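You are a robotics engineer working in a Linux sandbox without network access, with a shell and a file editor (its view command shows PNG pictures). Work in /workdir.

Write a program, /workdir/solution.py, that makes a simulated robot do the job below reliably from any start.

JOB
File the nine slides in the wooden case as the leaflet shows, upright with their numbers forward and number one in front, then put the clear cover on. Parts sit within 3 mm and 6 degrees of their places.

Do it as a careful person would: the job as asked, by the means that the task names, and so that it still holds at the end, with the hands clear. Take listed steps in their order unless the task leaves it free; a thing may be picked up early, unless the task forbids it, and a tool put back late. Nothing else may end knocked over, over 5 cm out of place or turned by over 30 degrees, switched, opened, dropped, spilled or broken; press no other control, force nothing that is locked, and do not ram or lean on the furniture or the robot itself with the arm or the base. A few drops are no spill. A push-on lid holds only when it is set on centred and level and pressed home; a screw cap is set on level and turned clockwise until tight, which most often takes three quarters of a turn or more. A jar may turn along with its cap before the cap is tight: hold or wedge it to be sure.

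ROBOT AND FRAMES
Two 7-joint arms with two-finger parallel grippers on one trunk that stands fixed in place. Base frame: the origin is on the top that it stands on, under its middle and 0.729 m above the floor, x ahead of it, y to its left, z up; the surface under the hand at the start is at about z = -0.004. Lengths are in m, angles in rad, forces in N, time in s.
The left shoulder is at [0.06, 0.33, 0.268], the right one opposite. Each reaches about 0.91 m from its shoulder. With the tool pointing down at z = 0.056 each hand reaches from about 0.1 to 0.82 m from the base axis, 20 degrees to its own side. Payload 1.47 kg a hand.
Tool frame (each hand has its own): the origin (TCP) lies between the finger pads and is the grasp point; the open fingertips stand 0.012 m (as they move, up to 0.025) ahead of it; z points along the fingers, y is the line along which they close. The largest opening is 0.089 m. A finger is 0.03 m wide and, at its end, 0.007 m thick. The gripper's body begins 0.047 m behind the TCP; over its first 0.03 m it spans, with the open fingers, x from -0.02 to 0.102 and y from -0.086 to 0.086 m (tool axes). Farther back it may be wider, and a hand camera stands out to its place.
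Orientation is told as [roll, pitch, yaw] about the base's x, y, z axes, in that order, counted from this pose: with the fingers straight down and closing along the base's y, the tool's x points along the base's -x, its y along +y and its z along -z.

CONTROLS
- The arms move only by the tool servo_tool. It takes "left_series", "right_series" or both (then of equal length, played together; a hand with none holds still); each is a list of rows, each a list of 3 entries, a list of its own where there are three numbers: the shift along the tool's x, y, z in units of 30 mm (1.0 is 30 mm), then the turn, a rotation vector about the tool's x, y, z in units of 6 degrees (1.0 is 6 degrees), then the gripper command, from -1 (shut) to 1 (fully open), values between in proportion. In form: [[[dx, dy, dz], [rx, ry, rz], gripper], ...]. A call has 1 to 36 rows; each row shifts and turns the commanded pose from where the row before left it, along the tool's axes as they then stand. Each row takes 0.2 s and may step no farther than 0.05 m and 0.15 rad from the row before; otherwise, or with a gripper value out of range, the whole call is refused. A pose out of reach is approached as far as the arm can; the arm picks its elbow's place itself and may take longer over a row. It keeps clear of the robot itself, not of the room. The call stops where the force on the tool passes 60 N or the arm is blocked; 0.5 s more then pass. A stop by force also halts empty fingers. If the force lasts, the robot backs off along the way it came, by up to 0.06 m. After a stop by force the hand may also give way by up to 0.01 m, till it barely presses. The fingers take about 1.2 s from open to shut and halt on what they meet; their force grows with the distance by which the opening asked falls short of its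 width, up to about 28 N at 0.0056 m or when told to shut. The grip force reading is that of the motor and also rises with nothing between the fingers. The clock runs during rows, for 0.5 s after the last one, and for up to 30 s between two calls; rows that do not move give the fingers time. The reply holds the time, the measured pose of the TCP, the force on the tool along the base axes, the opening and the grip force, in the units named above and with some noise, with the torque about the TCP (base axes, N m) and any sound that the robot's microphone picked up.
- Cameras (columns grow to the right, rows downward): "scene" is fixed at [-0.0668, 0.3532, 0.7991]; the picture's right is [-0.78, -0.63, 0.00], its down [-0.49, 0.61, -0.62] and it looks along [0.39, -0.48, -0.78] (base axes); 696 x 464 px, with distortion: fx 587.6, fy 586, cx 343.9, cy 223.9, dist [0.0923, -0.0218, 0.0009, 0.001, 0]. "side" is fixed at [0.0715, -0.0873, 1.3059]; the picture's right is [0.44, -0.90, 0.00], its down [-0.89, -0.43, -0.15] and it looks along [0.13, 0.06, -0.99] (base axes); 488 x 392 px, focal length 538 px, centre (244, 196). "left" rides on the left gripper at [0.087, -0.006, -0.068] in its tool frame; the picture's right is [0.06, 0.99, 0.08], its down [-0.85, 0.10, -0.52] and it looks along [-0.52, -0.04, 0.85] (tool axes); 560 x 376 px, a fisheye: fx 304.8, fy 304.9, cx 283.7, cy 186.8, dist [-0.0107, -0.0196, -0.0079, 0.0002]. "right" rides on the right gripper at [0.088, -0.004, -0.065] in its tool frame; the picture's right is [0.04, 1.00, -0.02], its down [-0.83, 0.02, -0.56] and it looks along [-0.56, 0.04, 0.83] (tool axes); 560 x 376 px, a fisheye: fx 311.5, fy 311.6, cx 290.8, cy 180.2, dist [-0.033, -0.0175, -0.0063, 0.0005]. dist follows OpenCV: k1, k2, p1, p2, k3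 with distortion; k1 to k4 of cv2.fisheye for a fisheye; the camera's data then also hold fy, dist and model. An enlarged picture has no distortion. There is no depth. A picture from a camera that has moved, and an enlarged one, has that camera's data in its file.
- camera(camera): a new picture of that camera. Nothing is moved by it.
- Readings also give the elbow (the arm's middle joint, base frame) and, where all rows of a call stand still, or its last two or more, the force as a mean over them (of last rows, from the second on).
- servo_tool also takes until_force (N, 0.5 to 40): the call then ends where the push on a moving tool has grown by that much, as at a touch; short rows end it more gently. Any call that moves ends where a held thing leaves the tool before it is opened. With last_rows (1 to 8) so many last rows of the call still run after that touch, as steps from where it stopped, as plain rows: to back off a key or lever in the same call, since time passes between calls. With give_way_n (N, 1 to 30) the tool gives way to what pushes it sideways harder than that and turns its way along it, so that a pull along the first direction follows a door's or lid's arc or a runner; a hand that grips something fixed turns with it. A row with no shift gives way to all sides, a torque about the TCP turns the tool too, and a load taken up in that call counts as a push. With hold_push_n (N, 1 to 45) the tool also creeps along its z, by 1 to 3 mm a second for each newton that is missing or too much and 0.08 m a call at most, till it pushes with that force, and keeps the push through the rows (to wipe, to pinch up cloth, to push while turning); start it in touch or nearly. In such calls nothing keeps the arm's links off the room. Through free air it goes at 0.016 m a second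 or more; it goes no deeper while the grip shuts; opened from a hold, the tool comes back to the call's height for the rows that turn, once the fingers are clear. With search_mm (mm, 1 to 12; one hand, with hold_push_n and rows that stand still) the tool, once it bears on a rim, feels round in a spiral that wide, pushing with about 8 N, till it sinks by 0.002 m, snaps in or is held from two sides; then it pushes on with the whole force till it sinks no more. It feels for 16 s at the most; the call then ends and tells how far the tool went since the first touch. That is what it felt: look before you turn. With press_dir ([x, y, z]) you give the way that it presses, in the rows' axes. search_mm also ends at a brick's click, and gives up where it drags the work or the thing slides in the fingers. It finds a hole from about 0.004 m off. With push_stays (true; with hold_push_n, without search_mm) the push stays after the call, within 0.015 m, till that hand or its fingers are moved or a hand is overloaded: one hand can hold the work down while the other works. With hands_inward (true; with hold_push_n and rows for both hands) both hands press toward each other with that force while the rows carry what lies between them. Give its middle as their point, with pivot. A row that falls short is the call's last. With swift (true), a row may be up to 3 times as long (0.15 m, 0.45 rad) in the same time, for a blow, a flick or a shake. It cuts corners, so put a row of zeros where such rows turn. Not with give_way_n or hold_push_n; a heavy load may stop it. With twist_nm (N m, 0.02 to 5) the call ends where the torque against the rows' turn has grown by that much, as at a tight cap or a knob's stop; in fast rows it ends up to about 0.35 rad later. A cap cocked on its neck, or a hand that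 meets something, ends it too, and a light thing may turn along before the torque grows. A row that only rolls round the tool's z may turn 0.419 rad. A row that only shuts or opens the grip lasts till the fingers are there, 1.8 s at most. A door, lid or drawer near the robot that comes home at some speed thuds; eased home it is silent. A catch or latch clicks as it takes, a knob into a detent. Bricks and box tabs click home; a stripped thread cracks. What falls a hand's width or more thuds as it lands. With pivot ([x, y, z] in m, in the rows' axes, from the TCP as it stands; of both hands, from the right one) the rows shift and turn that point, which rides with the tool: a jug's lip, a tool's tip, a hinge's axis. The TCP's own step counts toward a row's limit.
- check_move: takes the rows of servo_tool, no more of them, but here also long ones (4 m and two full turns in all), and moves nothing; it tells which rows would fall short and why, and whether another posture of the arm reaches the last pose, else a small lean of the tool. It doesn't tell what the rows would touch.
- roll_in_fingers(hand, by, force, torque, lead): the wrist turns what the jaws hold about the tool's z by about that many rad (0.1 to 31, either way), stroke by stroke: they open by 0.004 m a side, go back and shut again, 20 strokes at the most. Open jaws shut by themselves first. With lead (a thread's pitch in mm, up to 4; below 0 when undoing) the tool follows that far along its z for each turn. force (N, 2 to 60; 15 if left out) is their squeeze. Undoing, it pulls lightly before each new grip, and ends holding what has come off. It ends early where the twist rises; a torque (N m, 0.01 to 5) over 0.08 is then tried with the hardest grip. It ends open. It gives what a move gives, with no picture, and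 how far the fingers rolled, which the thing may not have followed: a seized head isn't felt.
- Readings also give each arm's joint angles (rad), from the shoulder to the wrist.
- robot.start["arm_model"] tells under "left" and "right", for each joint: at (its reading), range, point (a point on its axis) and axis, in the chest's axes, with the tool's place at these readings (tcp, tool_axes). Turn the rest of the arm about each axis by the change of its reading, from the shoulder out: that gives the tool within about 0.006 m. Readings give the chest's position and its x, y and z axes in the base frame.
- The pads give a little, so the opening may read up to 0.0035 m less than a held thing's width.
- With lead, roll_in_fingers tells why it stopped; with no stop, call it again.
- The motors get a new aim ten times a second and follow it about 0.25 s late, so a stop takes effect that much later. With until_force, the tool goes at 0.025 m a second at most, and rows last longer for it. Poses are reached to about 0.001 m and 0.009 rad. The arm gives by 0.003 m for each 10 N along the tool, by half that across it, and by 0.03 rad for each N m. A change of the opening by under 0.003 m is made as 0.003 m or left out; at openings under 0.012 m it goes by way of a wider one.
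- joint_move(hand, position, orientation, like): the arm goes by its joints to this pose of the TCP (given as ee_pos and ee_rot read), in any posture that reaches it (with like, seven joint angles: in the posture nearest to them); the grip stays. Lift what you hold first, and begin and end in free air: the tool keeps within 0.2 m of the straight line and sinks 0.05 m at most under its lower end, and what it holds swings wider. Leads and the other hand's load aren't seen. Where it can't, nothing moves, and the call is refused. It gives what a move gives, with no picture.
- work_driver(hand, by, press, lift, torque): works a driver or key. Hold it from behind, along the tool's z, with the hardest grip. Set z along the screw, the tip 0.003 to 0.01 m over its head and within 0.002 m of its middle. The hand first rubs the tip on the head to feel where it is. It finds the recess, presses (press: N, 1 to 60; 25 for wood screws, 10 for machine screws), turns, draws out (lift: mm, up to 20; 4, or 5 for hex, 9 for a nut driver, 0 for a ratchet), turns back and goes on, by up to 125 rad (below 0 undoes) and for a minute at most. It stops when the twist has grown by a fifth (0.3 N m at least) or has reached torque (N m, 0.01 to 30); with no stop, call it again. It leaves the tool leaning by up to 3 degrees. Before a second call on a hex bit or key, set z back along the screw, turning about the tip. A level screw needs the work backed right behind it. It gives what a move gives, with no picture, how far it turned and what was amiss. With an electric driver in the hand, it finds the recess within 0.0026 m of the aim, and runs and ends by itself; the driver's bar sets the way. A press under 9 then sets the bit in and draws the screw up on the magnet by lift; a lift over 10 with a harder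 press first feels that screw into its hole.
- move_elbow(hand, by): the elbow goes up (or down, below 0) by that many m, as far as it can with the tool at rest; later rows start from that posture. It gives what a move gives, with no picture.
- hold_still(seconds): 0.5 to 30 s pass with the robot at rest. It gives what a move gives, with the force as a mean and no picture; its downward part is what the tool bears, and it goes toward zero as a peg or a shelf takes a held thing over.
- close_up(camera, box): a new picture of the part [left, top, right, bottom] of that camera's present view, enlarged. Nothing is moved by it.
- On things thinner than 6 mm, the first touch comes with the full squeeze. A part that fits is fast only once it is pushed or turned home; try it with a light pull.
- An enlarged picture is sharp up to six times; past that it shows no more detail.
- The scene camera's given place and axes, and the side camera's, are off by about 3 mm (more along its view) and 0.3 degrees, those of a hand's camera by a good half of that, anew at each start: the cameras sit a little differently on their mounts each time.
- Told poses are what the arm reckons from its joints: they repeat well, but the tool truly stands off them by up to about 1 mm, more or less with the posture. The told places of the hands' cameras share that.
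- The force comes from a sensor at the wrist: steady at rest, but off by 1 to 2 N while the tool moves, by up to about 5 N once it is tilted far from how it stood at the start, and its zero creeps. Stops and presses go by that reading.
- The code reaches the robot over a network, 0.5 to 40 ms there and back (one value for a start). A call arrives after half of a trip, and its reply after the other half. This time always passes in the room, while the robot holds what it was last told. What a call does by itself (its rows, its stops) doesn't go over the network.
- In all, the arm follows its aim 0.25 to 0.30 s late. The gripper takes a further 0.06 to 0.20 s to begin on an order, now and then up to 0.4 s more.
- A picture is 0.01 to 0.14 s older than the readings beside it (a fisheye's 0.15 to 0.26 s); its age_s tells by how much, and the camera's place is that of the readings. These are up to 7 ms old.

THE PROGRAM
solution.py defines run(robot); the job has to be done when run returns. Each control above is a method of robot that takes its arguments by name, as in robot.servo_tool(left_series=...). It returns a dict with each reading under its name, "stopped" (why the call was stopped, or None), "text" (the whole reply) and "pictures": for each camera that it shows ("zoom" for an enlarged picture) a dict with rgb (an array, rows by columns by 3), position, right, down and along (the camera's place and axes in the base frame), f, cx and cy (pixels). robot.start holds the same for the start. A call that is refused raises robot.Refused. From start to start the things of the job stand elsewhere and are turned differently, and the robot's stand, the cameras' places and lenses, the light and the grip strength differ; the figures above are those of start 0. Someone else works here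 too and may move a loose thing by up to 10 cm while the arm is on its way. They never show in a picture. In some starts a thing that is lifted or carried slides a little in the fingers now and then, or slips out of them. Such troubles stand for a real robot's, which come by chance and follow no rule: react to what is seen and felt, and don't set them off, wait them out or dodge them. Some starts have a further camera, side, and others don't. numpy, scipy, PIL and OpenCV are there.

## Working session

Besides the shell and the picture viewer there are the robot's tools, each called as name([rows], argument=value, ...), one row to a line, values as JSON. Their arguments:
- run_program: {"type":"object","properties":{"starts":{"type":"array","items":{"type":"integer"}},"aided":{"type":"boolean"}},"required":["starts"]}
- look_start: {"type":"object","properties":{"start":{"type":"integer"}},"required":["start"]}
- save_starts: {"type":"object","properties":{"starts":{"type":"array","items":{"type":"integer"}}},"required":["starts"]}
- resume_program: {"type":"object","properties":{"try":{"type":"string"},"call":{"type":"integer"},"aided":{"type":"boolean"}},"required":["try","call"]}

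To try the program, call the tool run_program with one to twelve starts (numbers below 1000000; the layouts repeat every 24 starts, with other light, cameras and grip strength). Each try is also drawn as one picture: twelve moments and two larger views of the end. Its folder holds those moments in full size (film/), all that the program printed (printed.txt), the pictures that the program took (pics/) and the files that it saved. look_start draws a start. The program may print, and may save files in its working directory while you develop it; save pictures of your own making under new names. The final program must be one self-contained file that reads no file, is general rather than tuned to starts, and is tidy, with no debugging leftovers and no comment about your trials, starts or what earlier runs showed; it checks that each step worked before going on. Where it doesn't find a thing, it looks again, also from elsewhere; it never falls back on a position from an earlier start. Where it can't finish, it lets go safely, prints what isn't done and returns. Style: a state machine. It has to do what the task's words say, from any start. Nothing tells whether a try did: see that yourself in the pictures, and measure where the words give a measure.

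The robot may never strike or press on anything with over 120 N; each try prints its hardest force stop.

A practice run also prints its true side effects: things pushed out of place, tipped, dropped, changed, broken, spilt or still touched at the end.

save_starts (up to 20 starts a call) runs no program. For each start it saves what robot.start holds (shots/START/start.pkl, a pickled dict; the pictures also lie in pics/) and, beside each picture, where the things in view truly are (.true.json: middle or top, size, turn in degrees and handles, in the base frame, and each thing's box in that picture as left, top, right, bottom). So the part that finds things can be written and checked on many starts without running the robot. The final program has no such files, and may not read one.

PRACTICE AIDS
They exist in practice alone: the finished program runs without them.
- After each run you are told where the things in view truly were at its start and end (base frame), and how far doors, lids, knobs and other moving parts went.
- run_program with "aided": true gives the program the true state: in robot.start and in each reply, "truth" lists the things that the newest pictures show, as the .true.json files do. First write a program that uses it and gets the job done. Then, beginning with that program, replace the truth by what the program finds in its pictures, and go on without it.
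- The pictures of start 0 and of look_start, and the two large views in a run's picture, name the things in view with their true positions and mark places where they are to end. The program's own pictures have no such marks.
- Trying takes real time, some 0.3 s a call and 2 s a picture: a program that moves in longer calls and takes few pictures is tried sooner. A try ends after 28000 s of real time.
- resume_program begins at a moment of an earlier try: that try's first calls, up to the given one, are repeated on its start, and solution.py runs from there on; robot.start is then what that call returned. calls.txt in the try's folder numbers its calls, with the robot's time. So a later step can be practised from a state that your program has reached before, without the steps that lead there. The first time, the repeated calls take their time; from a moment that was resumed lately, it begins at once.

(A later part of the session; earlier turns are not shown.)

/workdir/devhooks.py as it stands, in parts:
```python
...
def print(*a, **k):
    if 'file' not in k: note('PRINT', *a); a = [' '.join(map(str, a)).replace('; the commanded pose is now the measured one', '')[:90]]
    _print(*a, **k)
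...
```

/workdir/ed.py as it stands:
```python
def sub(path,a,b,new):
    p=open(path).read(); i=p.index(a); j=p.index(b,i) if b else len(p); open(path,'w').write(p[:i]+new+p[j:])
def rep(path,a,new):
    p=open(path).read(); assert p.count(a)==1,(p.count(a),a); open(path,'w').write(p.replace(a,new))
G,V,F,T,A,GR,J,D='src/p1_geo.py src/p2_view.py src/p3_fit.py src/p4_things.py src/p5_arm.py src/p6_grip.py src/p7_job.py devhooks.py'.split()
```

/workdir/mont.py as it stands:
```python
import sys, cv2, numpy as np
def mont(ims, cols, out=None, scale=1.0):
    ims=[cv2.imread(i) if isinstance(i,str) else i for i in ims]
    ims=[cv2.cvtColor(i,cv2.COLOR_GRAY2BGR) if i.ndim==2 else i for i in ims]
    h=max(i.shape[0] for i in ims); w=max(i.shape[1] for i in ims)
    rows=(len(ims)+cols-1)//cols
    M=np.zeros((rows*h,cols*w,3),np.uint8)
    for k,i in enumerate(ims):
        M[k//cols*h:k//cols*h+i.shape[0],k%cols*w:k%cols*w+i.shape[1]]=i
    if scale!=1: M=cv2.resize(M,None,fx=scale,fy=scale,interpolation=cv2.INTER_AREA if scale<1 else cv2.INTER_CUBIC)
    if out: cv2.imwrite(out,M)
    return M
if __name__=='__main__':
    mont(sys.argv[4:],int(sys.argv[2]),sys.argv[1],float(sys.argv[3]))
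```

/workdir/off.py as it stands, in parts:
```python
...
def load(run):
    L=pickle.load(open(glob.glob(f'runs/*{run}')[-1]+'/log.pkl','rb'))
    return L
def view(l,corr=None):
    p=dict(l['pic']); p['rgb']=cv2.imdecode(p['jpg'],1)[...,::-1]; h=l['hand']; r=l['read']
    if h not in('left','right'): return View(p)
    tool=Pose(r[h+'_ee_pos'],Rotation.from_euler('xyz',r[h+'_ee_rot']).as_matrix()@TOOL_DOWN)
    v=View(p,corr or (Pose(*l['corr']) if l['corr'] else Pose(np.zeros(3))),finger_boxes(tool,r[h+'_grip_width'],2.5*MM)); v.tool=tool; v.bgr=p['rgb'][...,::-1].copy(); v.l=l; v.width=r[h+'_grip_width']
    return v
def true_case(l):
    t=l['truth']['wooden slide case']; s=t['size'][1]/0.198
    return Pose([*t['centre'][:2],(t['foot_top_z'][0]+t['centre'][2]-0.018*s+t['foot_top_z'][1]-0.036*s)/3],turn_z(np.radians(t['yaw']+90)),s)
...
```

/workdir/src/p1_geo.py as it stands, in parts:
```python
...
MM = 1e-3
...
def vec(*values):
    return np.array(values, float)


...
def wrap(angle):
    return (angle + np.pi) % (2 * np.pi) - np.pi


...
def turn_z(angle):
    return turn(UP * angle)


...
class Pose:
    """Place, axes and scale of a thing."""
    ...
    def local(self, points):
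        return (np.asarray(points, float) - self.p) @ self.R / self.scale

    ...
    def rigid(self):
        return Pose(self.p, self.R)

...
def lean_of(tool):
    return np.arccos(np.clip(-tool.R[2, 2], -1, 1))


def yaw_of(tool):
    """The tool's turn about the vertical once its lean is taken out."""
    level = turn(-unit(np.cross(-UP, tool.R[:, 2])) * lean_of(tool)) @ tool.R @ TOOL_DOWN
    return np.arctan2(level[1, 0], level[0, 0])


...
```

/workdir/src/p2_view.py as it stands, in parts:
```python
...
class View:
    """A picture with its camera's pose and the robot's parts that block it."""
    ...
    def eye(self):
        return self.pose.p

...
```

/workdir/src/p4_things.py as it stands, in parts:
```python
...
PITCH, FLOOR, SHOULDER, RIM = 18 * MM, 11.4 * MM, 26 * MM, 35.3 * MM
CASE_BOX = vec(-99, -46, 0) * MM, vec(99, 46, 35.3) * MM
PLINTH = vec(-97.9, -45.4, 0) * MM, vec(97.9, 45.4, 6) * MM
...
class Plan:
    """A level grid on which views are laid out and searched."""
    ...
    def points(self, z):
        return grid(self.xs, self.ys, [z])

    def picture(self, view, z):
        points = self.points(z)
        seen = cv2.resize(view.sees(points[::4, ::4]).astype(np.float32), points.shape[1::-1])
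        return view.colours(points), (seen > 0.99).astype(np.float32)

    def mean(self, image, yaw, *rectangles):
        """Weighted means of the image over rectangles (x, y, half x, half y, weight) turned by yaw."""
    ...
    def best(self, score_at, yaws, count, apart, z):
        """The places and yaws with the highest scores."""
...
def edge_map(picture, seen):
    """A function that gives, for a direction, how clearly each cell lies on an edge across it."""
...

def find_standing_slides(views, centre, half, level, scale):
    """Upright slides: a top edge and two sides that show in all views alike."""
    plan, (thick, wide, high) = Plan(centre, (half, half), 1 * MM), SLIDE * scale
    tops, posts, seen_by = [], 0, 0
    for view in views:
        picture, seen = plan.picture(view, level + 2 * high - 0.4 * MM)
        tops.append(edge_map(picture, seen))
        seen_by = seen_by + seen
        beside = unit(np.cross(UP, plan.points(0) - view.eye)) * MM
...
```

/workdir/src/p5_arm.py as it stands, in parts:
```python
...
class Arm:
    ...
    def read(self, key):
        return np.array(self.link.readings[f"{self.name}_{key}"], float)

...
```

```bash
cd /workdir && awk -F'[][]' '$2>=132 && $2<=218' runs/016_start2/notes.txt | cut -c1-150; echo;  awk -F'[][]' '$2>=206 && $2<=261' runs/016_start4/notes.txt | grep "plan\|==\|OK"| cut -c1-150; python3 - <<'E'
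exec(open('off.py').read())
for r,a,b in (('016_start2',136,200),('016_start4',218,245)):
  L=load(r)
  for l in L:
    if a<l['n']<b:
        v=view(l); print(l['n'],l['tag'],v.tool.p.round(3),'yaw %.2f lean %.2f'%(yaw_of(v.tool),lean_of(v.tool)),'cam',v.eye.round(3))
  for n,t in L[-1]['truth'].items():
    if 'slide' not in n or 'leaf' in n or 'board' in n: print(n,t['centre'],t['size'],t['yaw'])
E
```

```text
[133] fit [0.83] 0.814 seen 0.73 black(0.5 0.4 -0.5 | -179.8)
[133] label 7 [0.98 0.65]
[133] == read_slide  t=178 left
[133] plan right -0.047 room 33.708 w 0.003 [ 0.    0.   31.03] lean 0.002 yaw -1.485
[134]    text: left hand out of reach, approached as far as the arm can: row 5 (row 5: the arm is stretched; short by 0.009 m and 0.0 rad)
[138] fit [0.91] 0.894 seen 0.73 pink(0.6 0.5 1.1 | -0.2)
[141] fit [0.9, 0.86] 0.855 seen 0.739 pink(0.4 0.3 0.7 | -0.1)
[141] label 8 [0.95 0.81]
[141] == take_slide  t=193 right
[141] plan right -0.047 room 34.045 w 0.003 [ 0.    0.   31.03] lean 0.002 yaw -1.485
[150] fit [0.82, 0.89, 0.92] 0.85 seen 0.75 pink(0.6 0.2 0.2 | 0.0)
[154] at grip [-0.2   0.01  0.78] [ 1.25  2.06 -3.22] 0.808
[155] shut 0.003
[156]    stopped: servo_tool stopped in row 5 (right hand): the held thing left the tool; the commanded pose is now the measured one
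[156] PRINT take_slide: stopped in row 5 (right hand): the held thing left the tool; the commanded pose is now the measured one
[156] == recover  t=210 right
[158] == survey  t=212 right [ 0.33 -0.32  0.  ]
[171] views 3
[171] slide 0.823 0.8 seen 1.0 pink(1.2 -0.1 0.3 | 168.7) tilt 99/98 OK
[171] slide 0.781 0.71 seen 1.0 black(0.6 -0.0 -1.0 | -179.8) OK
[171] slide 0.772 0.75 seen 1.0 green(0.7 -0.1 -1.3 | -180.0) OK
[171] slide 0.605 0.539 seen 1.0 pink(77.7 -97.4 29.3 | -104.2) tilt 153/98 OK
[171] slide 0.549 0.463 seen 1.0 pink(71.8 24.8 28.7 | -5.0) tilt 90/98 OK
[171] slide 0.468 0.433 seen 1.0 pink(61.7 74.2 21.3 | -9.8) tilt 2/98 no
[171] slide 0.467 0.439 seen 1.0 black(5.1 3.6 6.5 | 170.5) tilt 60/0 no
[171] slide 0.464 0.407 seen 0.974 pink(74.1 45.0 74.4 | 77.8) tilt 166/98 no
[171] cover 0.818 err(0.5 -0.3 -0.4 | -0.4) tilt 0.0/0
[171] == read_slide  t=231 right
[171] plan right 0.584 room 31.073 w 0.003 [  0.   -31.03   0.  ] lean 0.423 yaw -1.534
[174] fit [0.01] 0.006 seen 0.937 pink(72.5 24.8 28.7 | -5.0) tilt 90/98
[174] == read_slide  t=242 right
[174] plan right 0.649 room 38.872 w 0.049 [ 10.88  -0.   -28.84] lean 0.065 yaw -1.717
[177] fit [0.01] 0.006 seen 1.0 pink(77.8 -96.9 29.1 | -104.2) tilt 153/98
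[177] == read_slide  t=246 right
[177] plan right 0.756 room 6.945 w 0.049 [-21.01  -0.    -5.63] lean 0.108 yaw -3.017
[180] fit [0.89] 0.836 seen 1.0 pink(0.8 0.2 0.2 | 169.1) tilt 99/98
[180] label 8 [0.93 0.81]
[180] == take_slide  t=250 right
[180] plan right 1.955 room 6.991 w 0.049 [-21.01  -0.    -5.63] lean 0.107 yaw -3.017
[189] fit [0.86, 0.83, 0.86] 0.778 seen 1.0 pink(0.9 -0.1 0.8 | 166.4) tilt 98/98
[193]    stopped: servo_tool stopped in row 7 (right hand): the force on the tool changed by as much as was asked; the commanded pose now lies on the 
[194]    stopped: servo_tool stopped in row 2 (right hand): the force on the tool changed by as much as was asked; the commanded pose now lies on the 
[194] at grip [-0.06 -0.28  0.11] [-3.76 -0.26  1.86] -0.103
[195] shut 0.049
[196] == insert_slide  t=275 right
[196] == hand_over  t=275 right
[196] meeting [ 0.33 -0.05  0.13] 0.003 [ 0.    0.   31.03] [ 0.43 -0.29 -0.01  2.79  1.42  0.82 -2.29] [ 2.   -0.39 -1.2   2.62  1.5   0.29 -0.7 ]
[206] fit [0.55, 0.62] 0.558 seen 0.781 pink(1.1 -1.2 -0.1 | 1.0) tilt 53/55
[210] at grip [-0.07  0.12  0.42] [ 1.99 -6.91 -4.98] 0.445
[211] shut 0.003
[213] == insert_slide  t=301 left
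[218] case 0.769 0.797 0.736 [-0.46 -0.12  0.  ] err(0.5 -0.5 0.5 | 0.1) s 0.9821/0.9798
[218] held hover w 0.0032 pink(0.1 -1.9 4.0 | 0.0) tilt 0/2

[206] == recover  t=290 right
[208] == survey  t=292 right [ 0.36 -0.29  0.  ]
[221] slide 0.678 0.583 seen 1.0 black(-0.2 -0.7 1.1 | -105.9) tilt 90/90 OK
[221] == read_slide  t=311 right
[221] plan right 0.85 room 14.448 w 0.05 [-21.62   0.     0.  ] lean 0.03 yaw -0.076
[221] plan right 0.649 room 14.448 w 0.05 [-21.62   0.     0.  ] lean 0.03 yaw 3.065
[226] == take_slide  t=324 right
[226] plan right 2.024 room 12.863 w 0.05 [-21.62   0.     0.  ] lean 0.021 yaw -0.079
[226] plan right 2.024 room 12.863 w 0.05 [-21.62  -0.    -0.  ] lean 0.021 yaw -0.079
[226] plan right 1.836 room 12.863 w 0.05 [-21.62   0.     0.  ] lean 0.021 yaw 3.062
[241] == insert_slide  t=345 right
[241] == hand_over  t=345 right
[256] == insert_slide  t=366 left
138 read_slide [ 0.34 -0.32  0.1 ] yaw -2.18 lean 0.01 cam [ 0.39 -0.25  0.17]
141 read_slide [ 0.34 -0.32  0.1 ] yaw -0.79 lean 0.00 cam [ 0.28 -0.26  0.17]
144 take_slide [ 0.33 -0.32  0.1 ] yaw -0.78 lean 0.00 cam [ 0.27 -0.26  0.17]
147 take_slide [ 0.33 -0.32  0.1 ] yaw -2.19 lean 0.00 cam [ 0.39 -0.25  0.17]
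150 take_slide [ 0.34 -0.32  0.1 ] yaw -1.49 lean 0.00 cam [ 0.33 -0.23  0.17]
161 survey [ 0.34 -0.34  0.3 ] yaw -1.57 lean 0.18 cam [ 0.34 -0.26  0.38]
166 survey [ 0.36 -0.18  0.29] yaw -3.14 lean 0.02 cam [ 0.45 -0.18  0.36]
171 survey [ 0.27 -0.1   0.31] yaw -0.00 lean 0.11 cam [ 0.17 -0.09  0.36]
174 read_slide [ 0.47 -0.29  0.11] yaw -0.84 lean 0.42 cam [ 0.45 -0.22  0.19]
177 read_slide [ 0.44 -0.41  0.1 ] yaw -1.00 lean 0.04 cam [ 0.4  -0.34  0.17]
180 read_slide [ 0.35 -0.33  0.11] yaw -2.34 lean 0.13 cam [ 0.41 -0.27  0.18]
183 take_slide [ 0.35 -0.32  0.1 ] yaw -2.32 lean 0.11 cam [ 0.41 -0.26  0.17]
186 take_slide [ 0.35 -0.32  0.1 ] yaw 2.56 lean 0.11 cam [ 0.42 -0.38  0.17]
189 take_slide [ 0.35 -0.32  0.1 ] yaw -3.02 lean 0.11 cam [ 0.44 -0.32  0.17]
lecture slide leaflet [0.564, -0.174, 0.128] [0.42, 0.193, 0.265] -87.0
blue folder [0.501, -0.593, 0.247] [0.208, 0.279, 0.013] -86.0
stack of papers [0.502, -0.59, 0.207] [0.218, 0.299, 0.013] -88.0
black folder [0.501, -0.589, 0.194] [0.203, 0.292, 0.012] -88.0
slide sorting board [0.275, -0.117, 0.004] [0.489, 0.201, 0.017] -97.0Traceback (most recent call last):
  File "<stdin>", line 8, in <module>
KeyError: 'size'
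```

```bash
cd /workdir && cat > t6.py <<'E'
exec(open('off.py').read())
import json
rows={}
for s in range(24):
    T={}
    for f in glob.glob(f'shots/{s}/pics/*.true.json'):
        d=json.load(open(f))
        for t in (d if isinstance(d,list) else d['things']): T[t['name']]=t
    b=T.get('slide sorting board')
    if not b: print(s,'no board'); continue
    B=Pose([*b['centre'][:2],0],turn_z(wrap(2*np.radians(b['yaw']+90))/2))
    for n,t in T.items():
        if 'centre' in t:
            n='slide' if n.endswith('lecture slide') else n
            rows.setdefault(n,[]).append([*B.local(t['centre'])[:2],np.degrees(wrap(2*np.radians(t.get('yaw',0)-b['yaw']))/2),*t.get('size',[0,0,0]),t.get('foot_top_z',[0,0])[1]])
    rows.setdefault('BOARD',[]).append([*b['centre'][:2],np.degrees(B.yaw),*b['size'],0])
np.set_printoptions(precision=3)
for n,r in rows.items():
    r=np.array(r)
    if np.abs(r[:,0]).min()<0.4 and np.abs(r[:,1]).min()<0.55: print(n[:22].ljust(22),len(r),r.min(0)[:3],r.max(0)[:3],r.max(0)[3:])
E
python3 t6.py; python3 - <<'E'
exec(open('/workdir/off.py').read())
L=load('016_start2'); ims=[view(l).bgr for l in L if l['n'] in (161,166,171)]+[view(l).bgr for l in L if l['pic'].get('model')=='fisheye'][2:3]+[cv2.imread('runs/016_start2/film/06_221s.png')]
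mont(ims,3,'v/a.png',0.85)
E
```

```text
0 no board
1 no board
2 no board
4 no board
5 no board
7 no board
8 no board
10 no board
11 no board
12 no board
13 no board
14 no board
15 no board
16 no board
17 no board
18 no board
19 no board
20 no board
21 no board
22 no board
23 no board
wooden slide case      3 [ 0.     0.024 -4.   ] [0.005 0.032 4.   ] [0.089 0.192 0.035 0.04 ]
slide                  27 [ -0.085  -0.207 -18.   ] [ 0.078  0.207 13.   ] [0.048 0.003 0.048 0.054]
clear slide cover      3 [-0.    -0.117 -3.   ] [ 0.015 -0.086  0.   ] [0.066 0.174 0.052 0.058]
lecture slide leaflet  3 [ 0.235 -0.053  0.   ] [ 0.265 -0.024  5.   ] [0.42  0.193 0.265 0.265]
disc player play key   2 [ 0.293  0.242 84.   ] [ 0.309  0.244 85.   ] [0. 0. 0. 0.]
slide sorting board    3 [0. 0. 0.] [0. 0. 0.] [0.484 0.198 0.016 0.016]
blue folder            1 [ 0.284 -0.43   0.   ] [ 0.284 -0.43   0.   ] [0.207 0.32  0.013 0.263]
stack of papers        1 [ 0.284 -0.427  0.   ] [ 0.284 -0.427  0.   ] [0.208 0.275 0.013 0.244]
BOARD                  3 [0.291 0.001 5.   ] [0.304 0.053 6.   ] [0.484 0.198 0.016 0.   ]
folded glasses         2 [ 0.341  0.364 30.   ] [ 0.343  0.39  30.   ] [0.145 0.052 0.043 0.083]
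pocket diary           1 [ 0.072  0.341 21.   ] [ 0.072  0.341 21.   ] [0.053 0.145 0.015 0.015]
```

View /workdir/v/a.png

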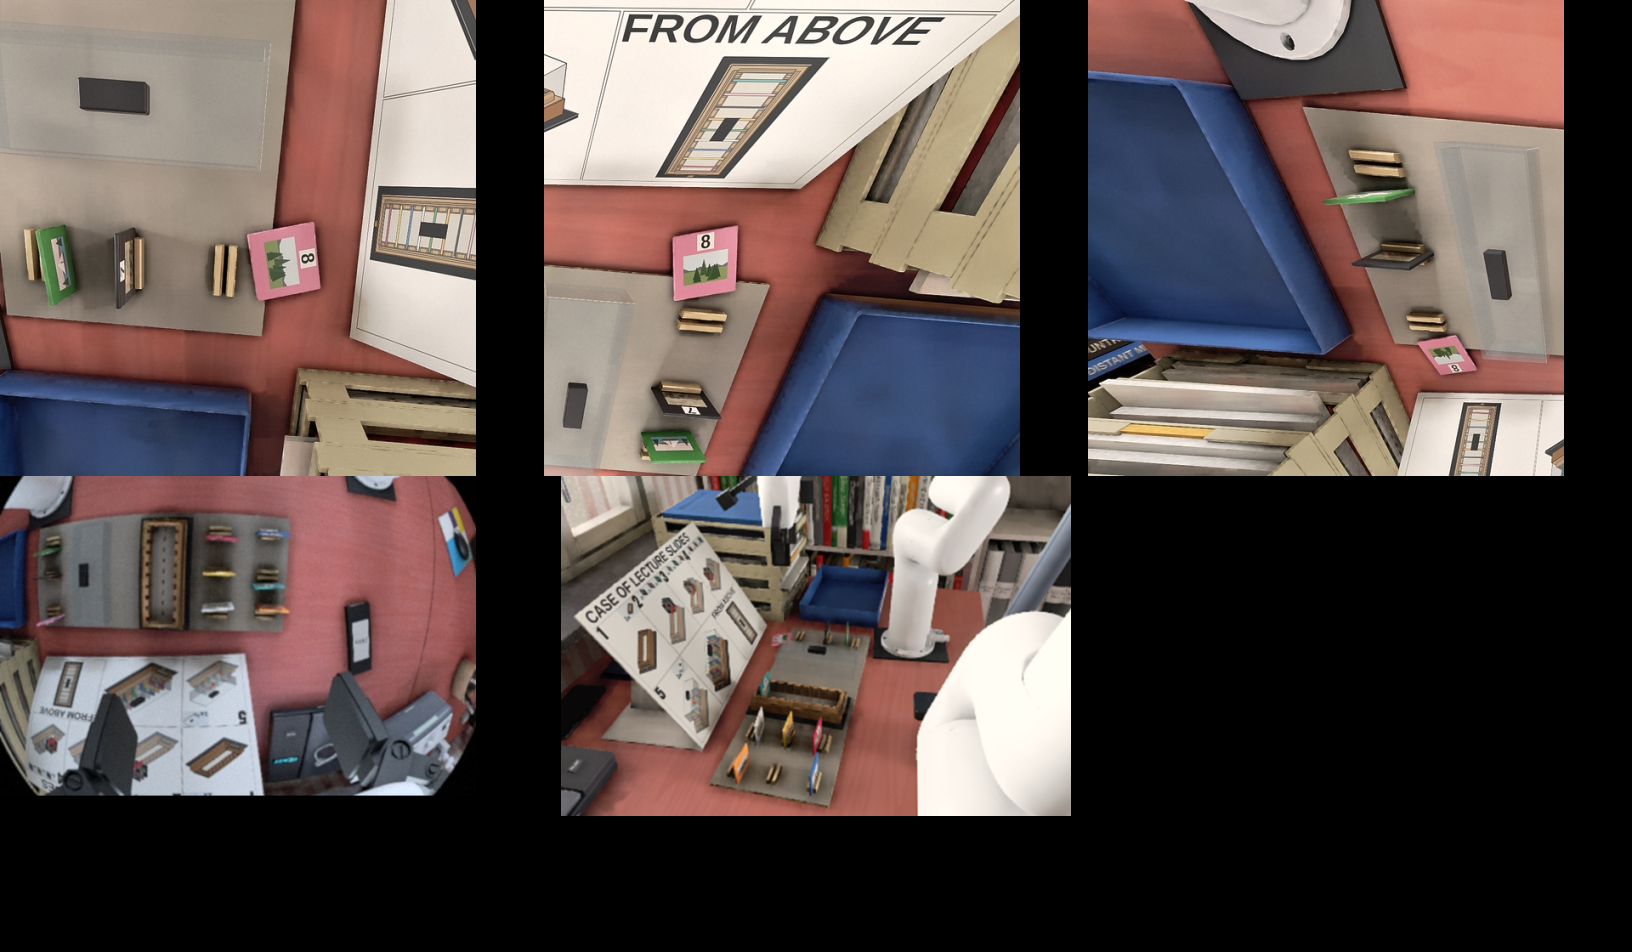

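```bash
cd /workdir && python3 - <<'E'
from ed import *
rep(T,"CASE_BOX = vec","BOARD = vec(-102.5, -250, -5) * MM, vec(102.5, 250, 0) * MM\nCASE_BOX = vec")
rep(T,"def find_standing_slides",'''def find_board(view, case):
    """The board on which the case stands, with its x pointing away from the robot."""
    plan, (length, width, _) = Plan(case.p, (0.26, 0.42), 3 * MM), BOARD[1] * case.scale
    across = edge_map(*plan.picture(view, case.p[2]))
    near = (np.abs(plan.points(0) - case.p)[..., :2] < 0.12).all(-1)

    def score_at(yaw):
        sides = [plan.mean(across(way), way, (distance, 0, 2 * MM, extent, 1))
                 for way, (distance, extent) in zip(yaw + np.arange(4) * np.pi / 2, 2 * [(length, width), (width, length)])]
        return np.sqrt(np.maximum(sides, 0) + 0.1).sum(0) * near
    (p, yaw), = plan.best(score_at, np.radians(np.arange(-30, 31, 1.0)), 1, 0.01, case.p[2])
    return Pose(p, turn_z(yaw), case.scale)


def find_standing_slides''')
E
cat > t6.py <<'E'
exec(open('off.py').read())
import json
np.set_printoptions(precision=3)
for run in sorted(glob.glob('runs/0*')):
    try: L=pickle.load(open(run+'/log.pkl','rb'))
    except Exception: continue
    try: l=[l for l in L if l['tag']=='find_case' and l['pic'].get('model')=='fisheye'][0]
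    except Exception: continue
    T={}
    for k in L[::-1]: T.update(k['truth'])
    b=T.get('slide sorting board'); t=time.time(); B=find_board(view(l),true_case(l))
    print(run,B.p[:2],'%.1f'%np.degrees(B.yaw),b and (b['centre'],b['yaw']),'%.1fs'%(time.time()-t),[ (n,t['size']) for n,t in T.items() if 'tray' in n])
R=[]
for s in range(24):
    T={}
    for f in glob.glob(f'shots/{s}/pics/*.true.json'):
        d=json.load(open(f))
        for t in (d if isinstance(d,list) else d['things']): T[t['name']]=t
    st=pickle.load(open(f'shots/{s}/start.pkl','rb')); C=true_case({'truth':T})
    B=find_board(View(st['pictures']['scene']),C).rigid()
    def loc(n):
        t=T.get(n); return [np.nan]*3 if not t else [*B.local(t['centre'])[:2],np.degrees(wrap(2*(np.radians(t['yaw']+90)-B.yaw))/2)]
    R.append([s,C.scale,*loc('wooden slide case'),*loc('lecture slide leaflet'),*loc('blue folder'),*T.get('blue folder',{'size':[0,0]})['size'][:2]])
print(np.array(R))
E
python3 t6.py
```

```text
runs/008_start1 [ 0.3   -0.053] 2.0 ([0.296, -0.053, 0.005], -88.0) 1.5s [('in tray', [0.251, 0.189, 0.046])]
runs/009_start1 [ 0.297 -0.053] 2.0 ([0.296, -0.053, 0.005], -88.0) 1.4s [('in tray', [0.251, 0.189, 0.046])]
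runs/009_start2 [ 0.275 -0.12 ] -7.0 ([0.275, -0.117, 0.004], -97.0) 1.6s []
runs/009_start3 [0.301 0.016] 6.0 ([0.301, 0.017, 0.001], -84.0) 1.5s [('in tray', [0.265, 0.203, 0.043])]
runs/009_start6 [0.29  0.055] 5.0 ([0.291, 0.053, 0.004], -85.0) 1.4s []
runs/013_start1 [ 0.3   -0.053] 2.0 ([0.296, -0.053, 0.005], -88.0) 1.5s [('in tray', [0.251, 0.189, 0.046])]
runs/013_start2 [ 0.278 -0.12 ] -7.0 ([0.275, -0.117, 0.004], -97.0) 1.4s [('in tray', [0.251, 0.206, 0.047])]
runs/015_start16 [ 0.266 -0.077] -3.0 ([0.266, -0.078, -0.001], -93.0) 1.4s [('in tray', [0.249, 0.198, 0.048])]
runs/015_start3 [0.301 0.016] 6.0 ([0.301, 0.017, 0.001], -84.0) 1.4s [('in tray', [0.265, 0.203, 0.043])]
runs/016_start12 [ 0.305 -0.047] 4.0 ([0.306, -0.048, 0.001], -85.0) 1.4s [('in tray', [0.281, 0.202, 0.044])]
runs/016_start2 [ 0.278 -0.117] -7.0 ([0.275, -0.117, 0.004], -97.0) 1.4s [('in tray', [0.251, 0.206, 0.047]), ('right letter trays', [0.244, 0.315, 0.252])]
runs/016_start3 [0.304 0.016] 6.0 ([0.301, 0.017, 0.001], -84.0) 1.4s [('in tray', [0.265, 0.203, 0.043])]
runs/016_start4 [ 0.289 -0.094] -4.0 ([0.288, -0.091, 0.006], -94.0) 1.5s [('in tray', [0.265, 0.211, 0.045])]Traceback (most recent call last):
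  File "/workdir/t6.py", line 19, in <module>
    st=pickle.load(open(f'shots/{s}/start.pkl','rb')); C=true_case({'truth':T})
                                                         ~~~~~~~~~^^^^^^^^^^^^^
  File "<string>", line 15, in true_case
KeyError: 'wooden slide case'
```

```bash
cd /workdir && cat build.sh && wc -l src/*.py devhooks.py && cat src/p1_geo.py src/p2_view.py
```

```text
#!/bin/bash
cd /workdir; python3 - "$1" <<'PY'
import glob,sys
s='\n\n\n'.join(open(f).read().strip('\n') for f in sorted(glob.glob('src/p*.py')))+'\n'
if sys.argv[1]!='final': s+='\n\n'+open('devhooks.py').read()
open('solution.py','w').write(s); compile(s,'solution.py','exec'); print(len(s.split('\n')),'lines')
PY
  128 src/p1_geo.py
   87 src/p2_view.py
  143 src/p3_fit.py
  386 src/p4_things.py
  243 src/p5_arm.py
   73 src/p6_grip.py
  588 src/p7_job.py
   83 devhooks.py
 1731 total
"""Files nine lecture slides in their case, in the leaflet's order, and puts the cover on."""
import contextlib
import copy
import functools
import itertools

import cv2
import numpy as np
from scipy import ndimage
from scipy.optimize import least_squares, linear_sum_assignment
from scipy.spatial.transform import Rotation

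MM = 1e-3
UP = np.array([0.0, 0.0, 1.0])
TOOL_DOWN = np.diag([-1.0, 1.0, -1.0])


# ---------------------------------------------------------------- geometry

def vec(*values):
    return np.array(values, float)


def unit(v):
    return v / (np.linalg.norm(v, axis=-1, keepdims=True) + 1e-12)


def wrap(angle):
    return (angle + np.pi) % (2 * np.pi) - np.pi


def turn(rotvec):
    return cv2.Rodrigues(np.asarray(rotvec, float))[0]


def turn_z(angle):
    return turn(UP * angle)


def rotvec_of(matrix):
    return Rotation.from_matrix(matrix).as_rotvec()


def grid(first, second, third):
    return np.stack(np.meshgrid(first, second, third, indexing="ij"), -1).squeeze()


def corners(low, high, margin=0.0):
    return grid(*zip(np.subtract(low, margin), np.add(high, margin))).reshape(-1, 3)


class Pose:
    """Place, axes and scale of a thing."""

    def __init__(self, p, R=np.eye(3), scale=1.0):
        self.p, self.R, self.scale = np.array(p, float), np.array(R, float), scale

    def world(self, points):
        return np.asarray(points, float) @ self.R.T * self.scale + self.p

    def local(self, points):
        return (np.asarray(points, float) - self.p) @ self.R / self.scale

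    def __matmul__(self, other):
        return Pose(self.world(other.p), self.R @ other.R, self.scale * other.scale)

    def inverse(self):
        return Pose(self.local(np.zeros(3)), self.R.T, 1 / self.scale)

    def shifted(self, shift):
        return Pose(self.p + shift, self.R, self.scale)

    def at_height(self, z):
        return self.shifted(UP * (z - self.p[2]))

    def turned(self, rotvec):
        return Pose(self.p, self.R @ turn(rotvec), self.scale)

    def rigid(self):
        return Pose(self.p, self.R)

    def near(self, other, distance, angle=np.inf):
        return np.linalg.norm(self.p - other.p) < distance and np.linalg.norm(rotvec_of(self.R.T @ other.R)) < angle

    def nudged(self, step):
        """The pose after a shift, a turn (both in its own axes) and a change of scale."""
        return Pose(self.p + self.R @ step[:3], self.R @ turn(step[3:6]), self.scale * (1 + step[6]))

    @property
    def yaw(self):
        return np.arctan2(self.R[1, 0], self.R[0, 0])


def tool_axes(yaw, pitch=0.0):
    return turn_z(yaw) @ turn([0, pitch, 0]) @ TOOL_DOWN


def lean_of(tool):
    return np.arccos(np.clip(-tool.R[2, 2], -1, 1))


def yaw_of(tool):
    """The tool's turn about the vertical once its lean is taken out."""
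    level = turn(-unit(np.cross(-UP, tool.R[:, 2])) * lean_of(tool)) @ tool.R @ TOOL_DOWN
    return np.arctan2(level[1, 0], level[0, 0])


class Box:
    def __init__(self, pose, low, high):
        self.pose, self.low, self.high = pose, np.array(low, float), np.array(high, float)

    def hides(self, points, eye):
        start = self.pose.local(points)
        way = self.pose.local(eye) - start + 1e-12
        a, b = (self.low - start) / way, (self.high - start) / way
        enter, leave = np.minimum(a, b).max(-1), np.maximum(a, b).min(-1)
        return (enter < leave) & (leave > 0) & (enter < 1)

    def points(self, spacing):
        lines = [np.linspace(a, b, 2 + int((b - a) / spacing)) for a, b in zip(self.low, self.high)]
        return self.pose.world(grid(*lines).reshape(-1, 3))

    def distance(self, points):
        q = self.pose.local(points)
        out = np.maximum(self.low - q, q - self.high)
        return (np.linalg.norm(np.maximum(out, 0), axis=-1) + np.minimum(out.max(-1), 0)) * self.pose.scale


# ---------------------------------------------------------------- pictures

def fingertip(opening):
    """How far the fingertips stand ahead of the TCP at this opening."""
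    return np.sqrt(0.055 ** 2 - (opening / 2 - 0.009) ** 2) - 0.030


def finger_boxes(tool, opening, margin=0.0):
    """Pad, bracket and links of both fingers."""
    tip, half = fingertip(opening), opening / 2
    parts = [(vec(-0.015, half, tip - 0.04), vec(0.015, half + 0.007, tip)),
             (vec(-0.01, half, tip - 0.04), vec(0.01, half + 0.014, tip - 0.0065)),
             (vec(-0.016, half, -0.05), vec(0.016, half + 0.018, tip - 0.035)),
             (vec(-0.016, half, -0.07), vec(0.016, half + 0.045, tip - 0.046))]
    return [Box(tool.turned(UP * side), low - margin, high + margin) for low, high in parts for side in (0, np.pi)]


def hand_boxes(tool, opening):
    """Fingers, body and camera."""
    return finger_boxes(tool, opening) + [Box(tool, [-0.04, -0.055, -0.2], [0.04, 0.055, -0.055]),
                                          Box(tool, [0, -0.035, -0.12], [0.105, 0.035, -0.045])]


@functools.cache
def hand_points(opening):
    boxes = hand_boxes(Pose(np.zeros(3)), opening)
    return np.vstack([box.points(3 * MM if index < 4 else 12 * MM) for index, box in enumerate(boxes)])


class Lens:
    def __init__(self, picture):
        self.focal = vec(picture["f"], picture.get("fy", picture["f"]))
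        self.centre = vec(picture["cx"], picture["cy"]) - 0.5
        self.size = np.array(picture["rgb"].shape[1::-1])
        self.model, self.dist = picture.get("model"), picture.get("dist")

    def pixels(self, q):
        """Pixels of points given in the camera's frame."""
        r = np.hypot(q[..., 0], q[..., 1]) + 1e-12
        if self.model == "fisheye":
            t = np.arctan2(r, q[..., 2])
            t = t * np.polyval([*self.dist[::-1], 1], np.minimum(t * t, 1.5))
        else:
            t = r / np.maximum(q[..., 2], 1e-6)
            if self.dist is not None:
                t = t * np.polyval([self.dist[1], self.dist[0], 1], np.minimum(t * t, 1.5))
        return q[..., :2] * (t / r)[..., None] * self.focal + self.centre


def camera_pose(picture):
    u, _, v = np.linalg.svd(np.array([picture["right"], picture["down"], picture["along"]], float).T)
    return Pose(picture["position"], u @ v)


class View:
    """A picture with its camera's pose and the robot's parts that block it."""

    def __init__(self, picture, correction=Pose(np.zeros(3)), blocks=()):
        self.lens = Lens(picture)
        self.told = camera_pose(picture)
        self.pose = self.told @ correction
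        self.image = cv2.GaussianBlur(np.asarray(picture["rgb"], np.float32) / 255, (0, 0), 0.6)
        self.blocks = list(blocks)

    @property
    def eye(self):
        return self.pose.p

    def project(self, points):
        return self.lens.pixels(self.pose.local(points))

    def at(self, pixels):
        grid = np.clip(pixels, -9, 9999).astype(np.float32).reshape(len(pixels), -1, 2)
        colours = cv2.remap(self.image, grid, None, cv2.INTER_LINEAR, borderMode=cv2.BORDER_REPLICATE)
        return colours.reshape(*pixels.shape[:-1], 3)

    def colours(self, points):
        return self.at(self.project(points))

    def sees(self, points, blocks=()):
        pixels = self.project(points)
        seen = ((pixels > 2) & (pixels < self.lens.size - 3)).all(-1)
        for box in (*self.blocks, *blocks):
            seen &= ~box.hides(points, self.eye)
        return seen
```

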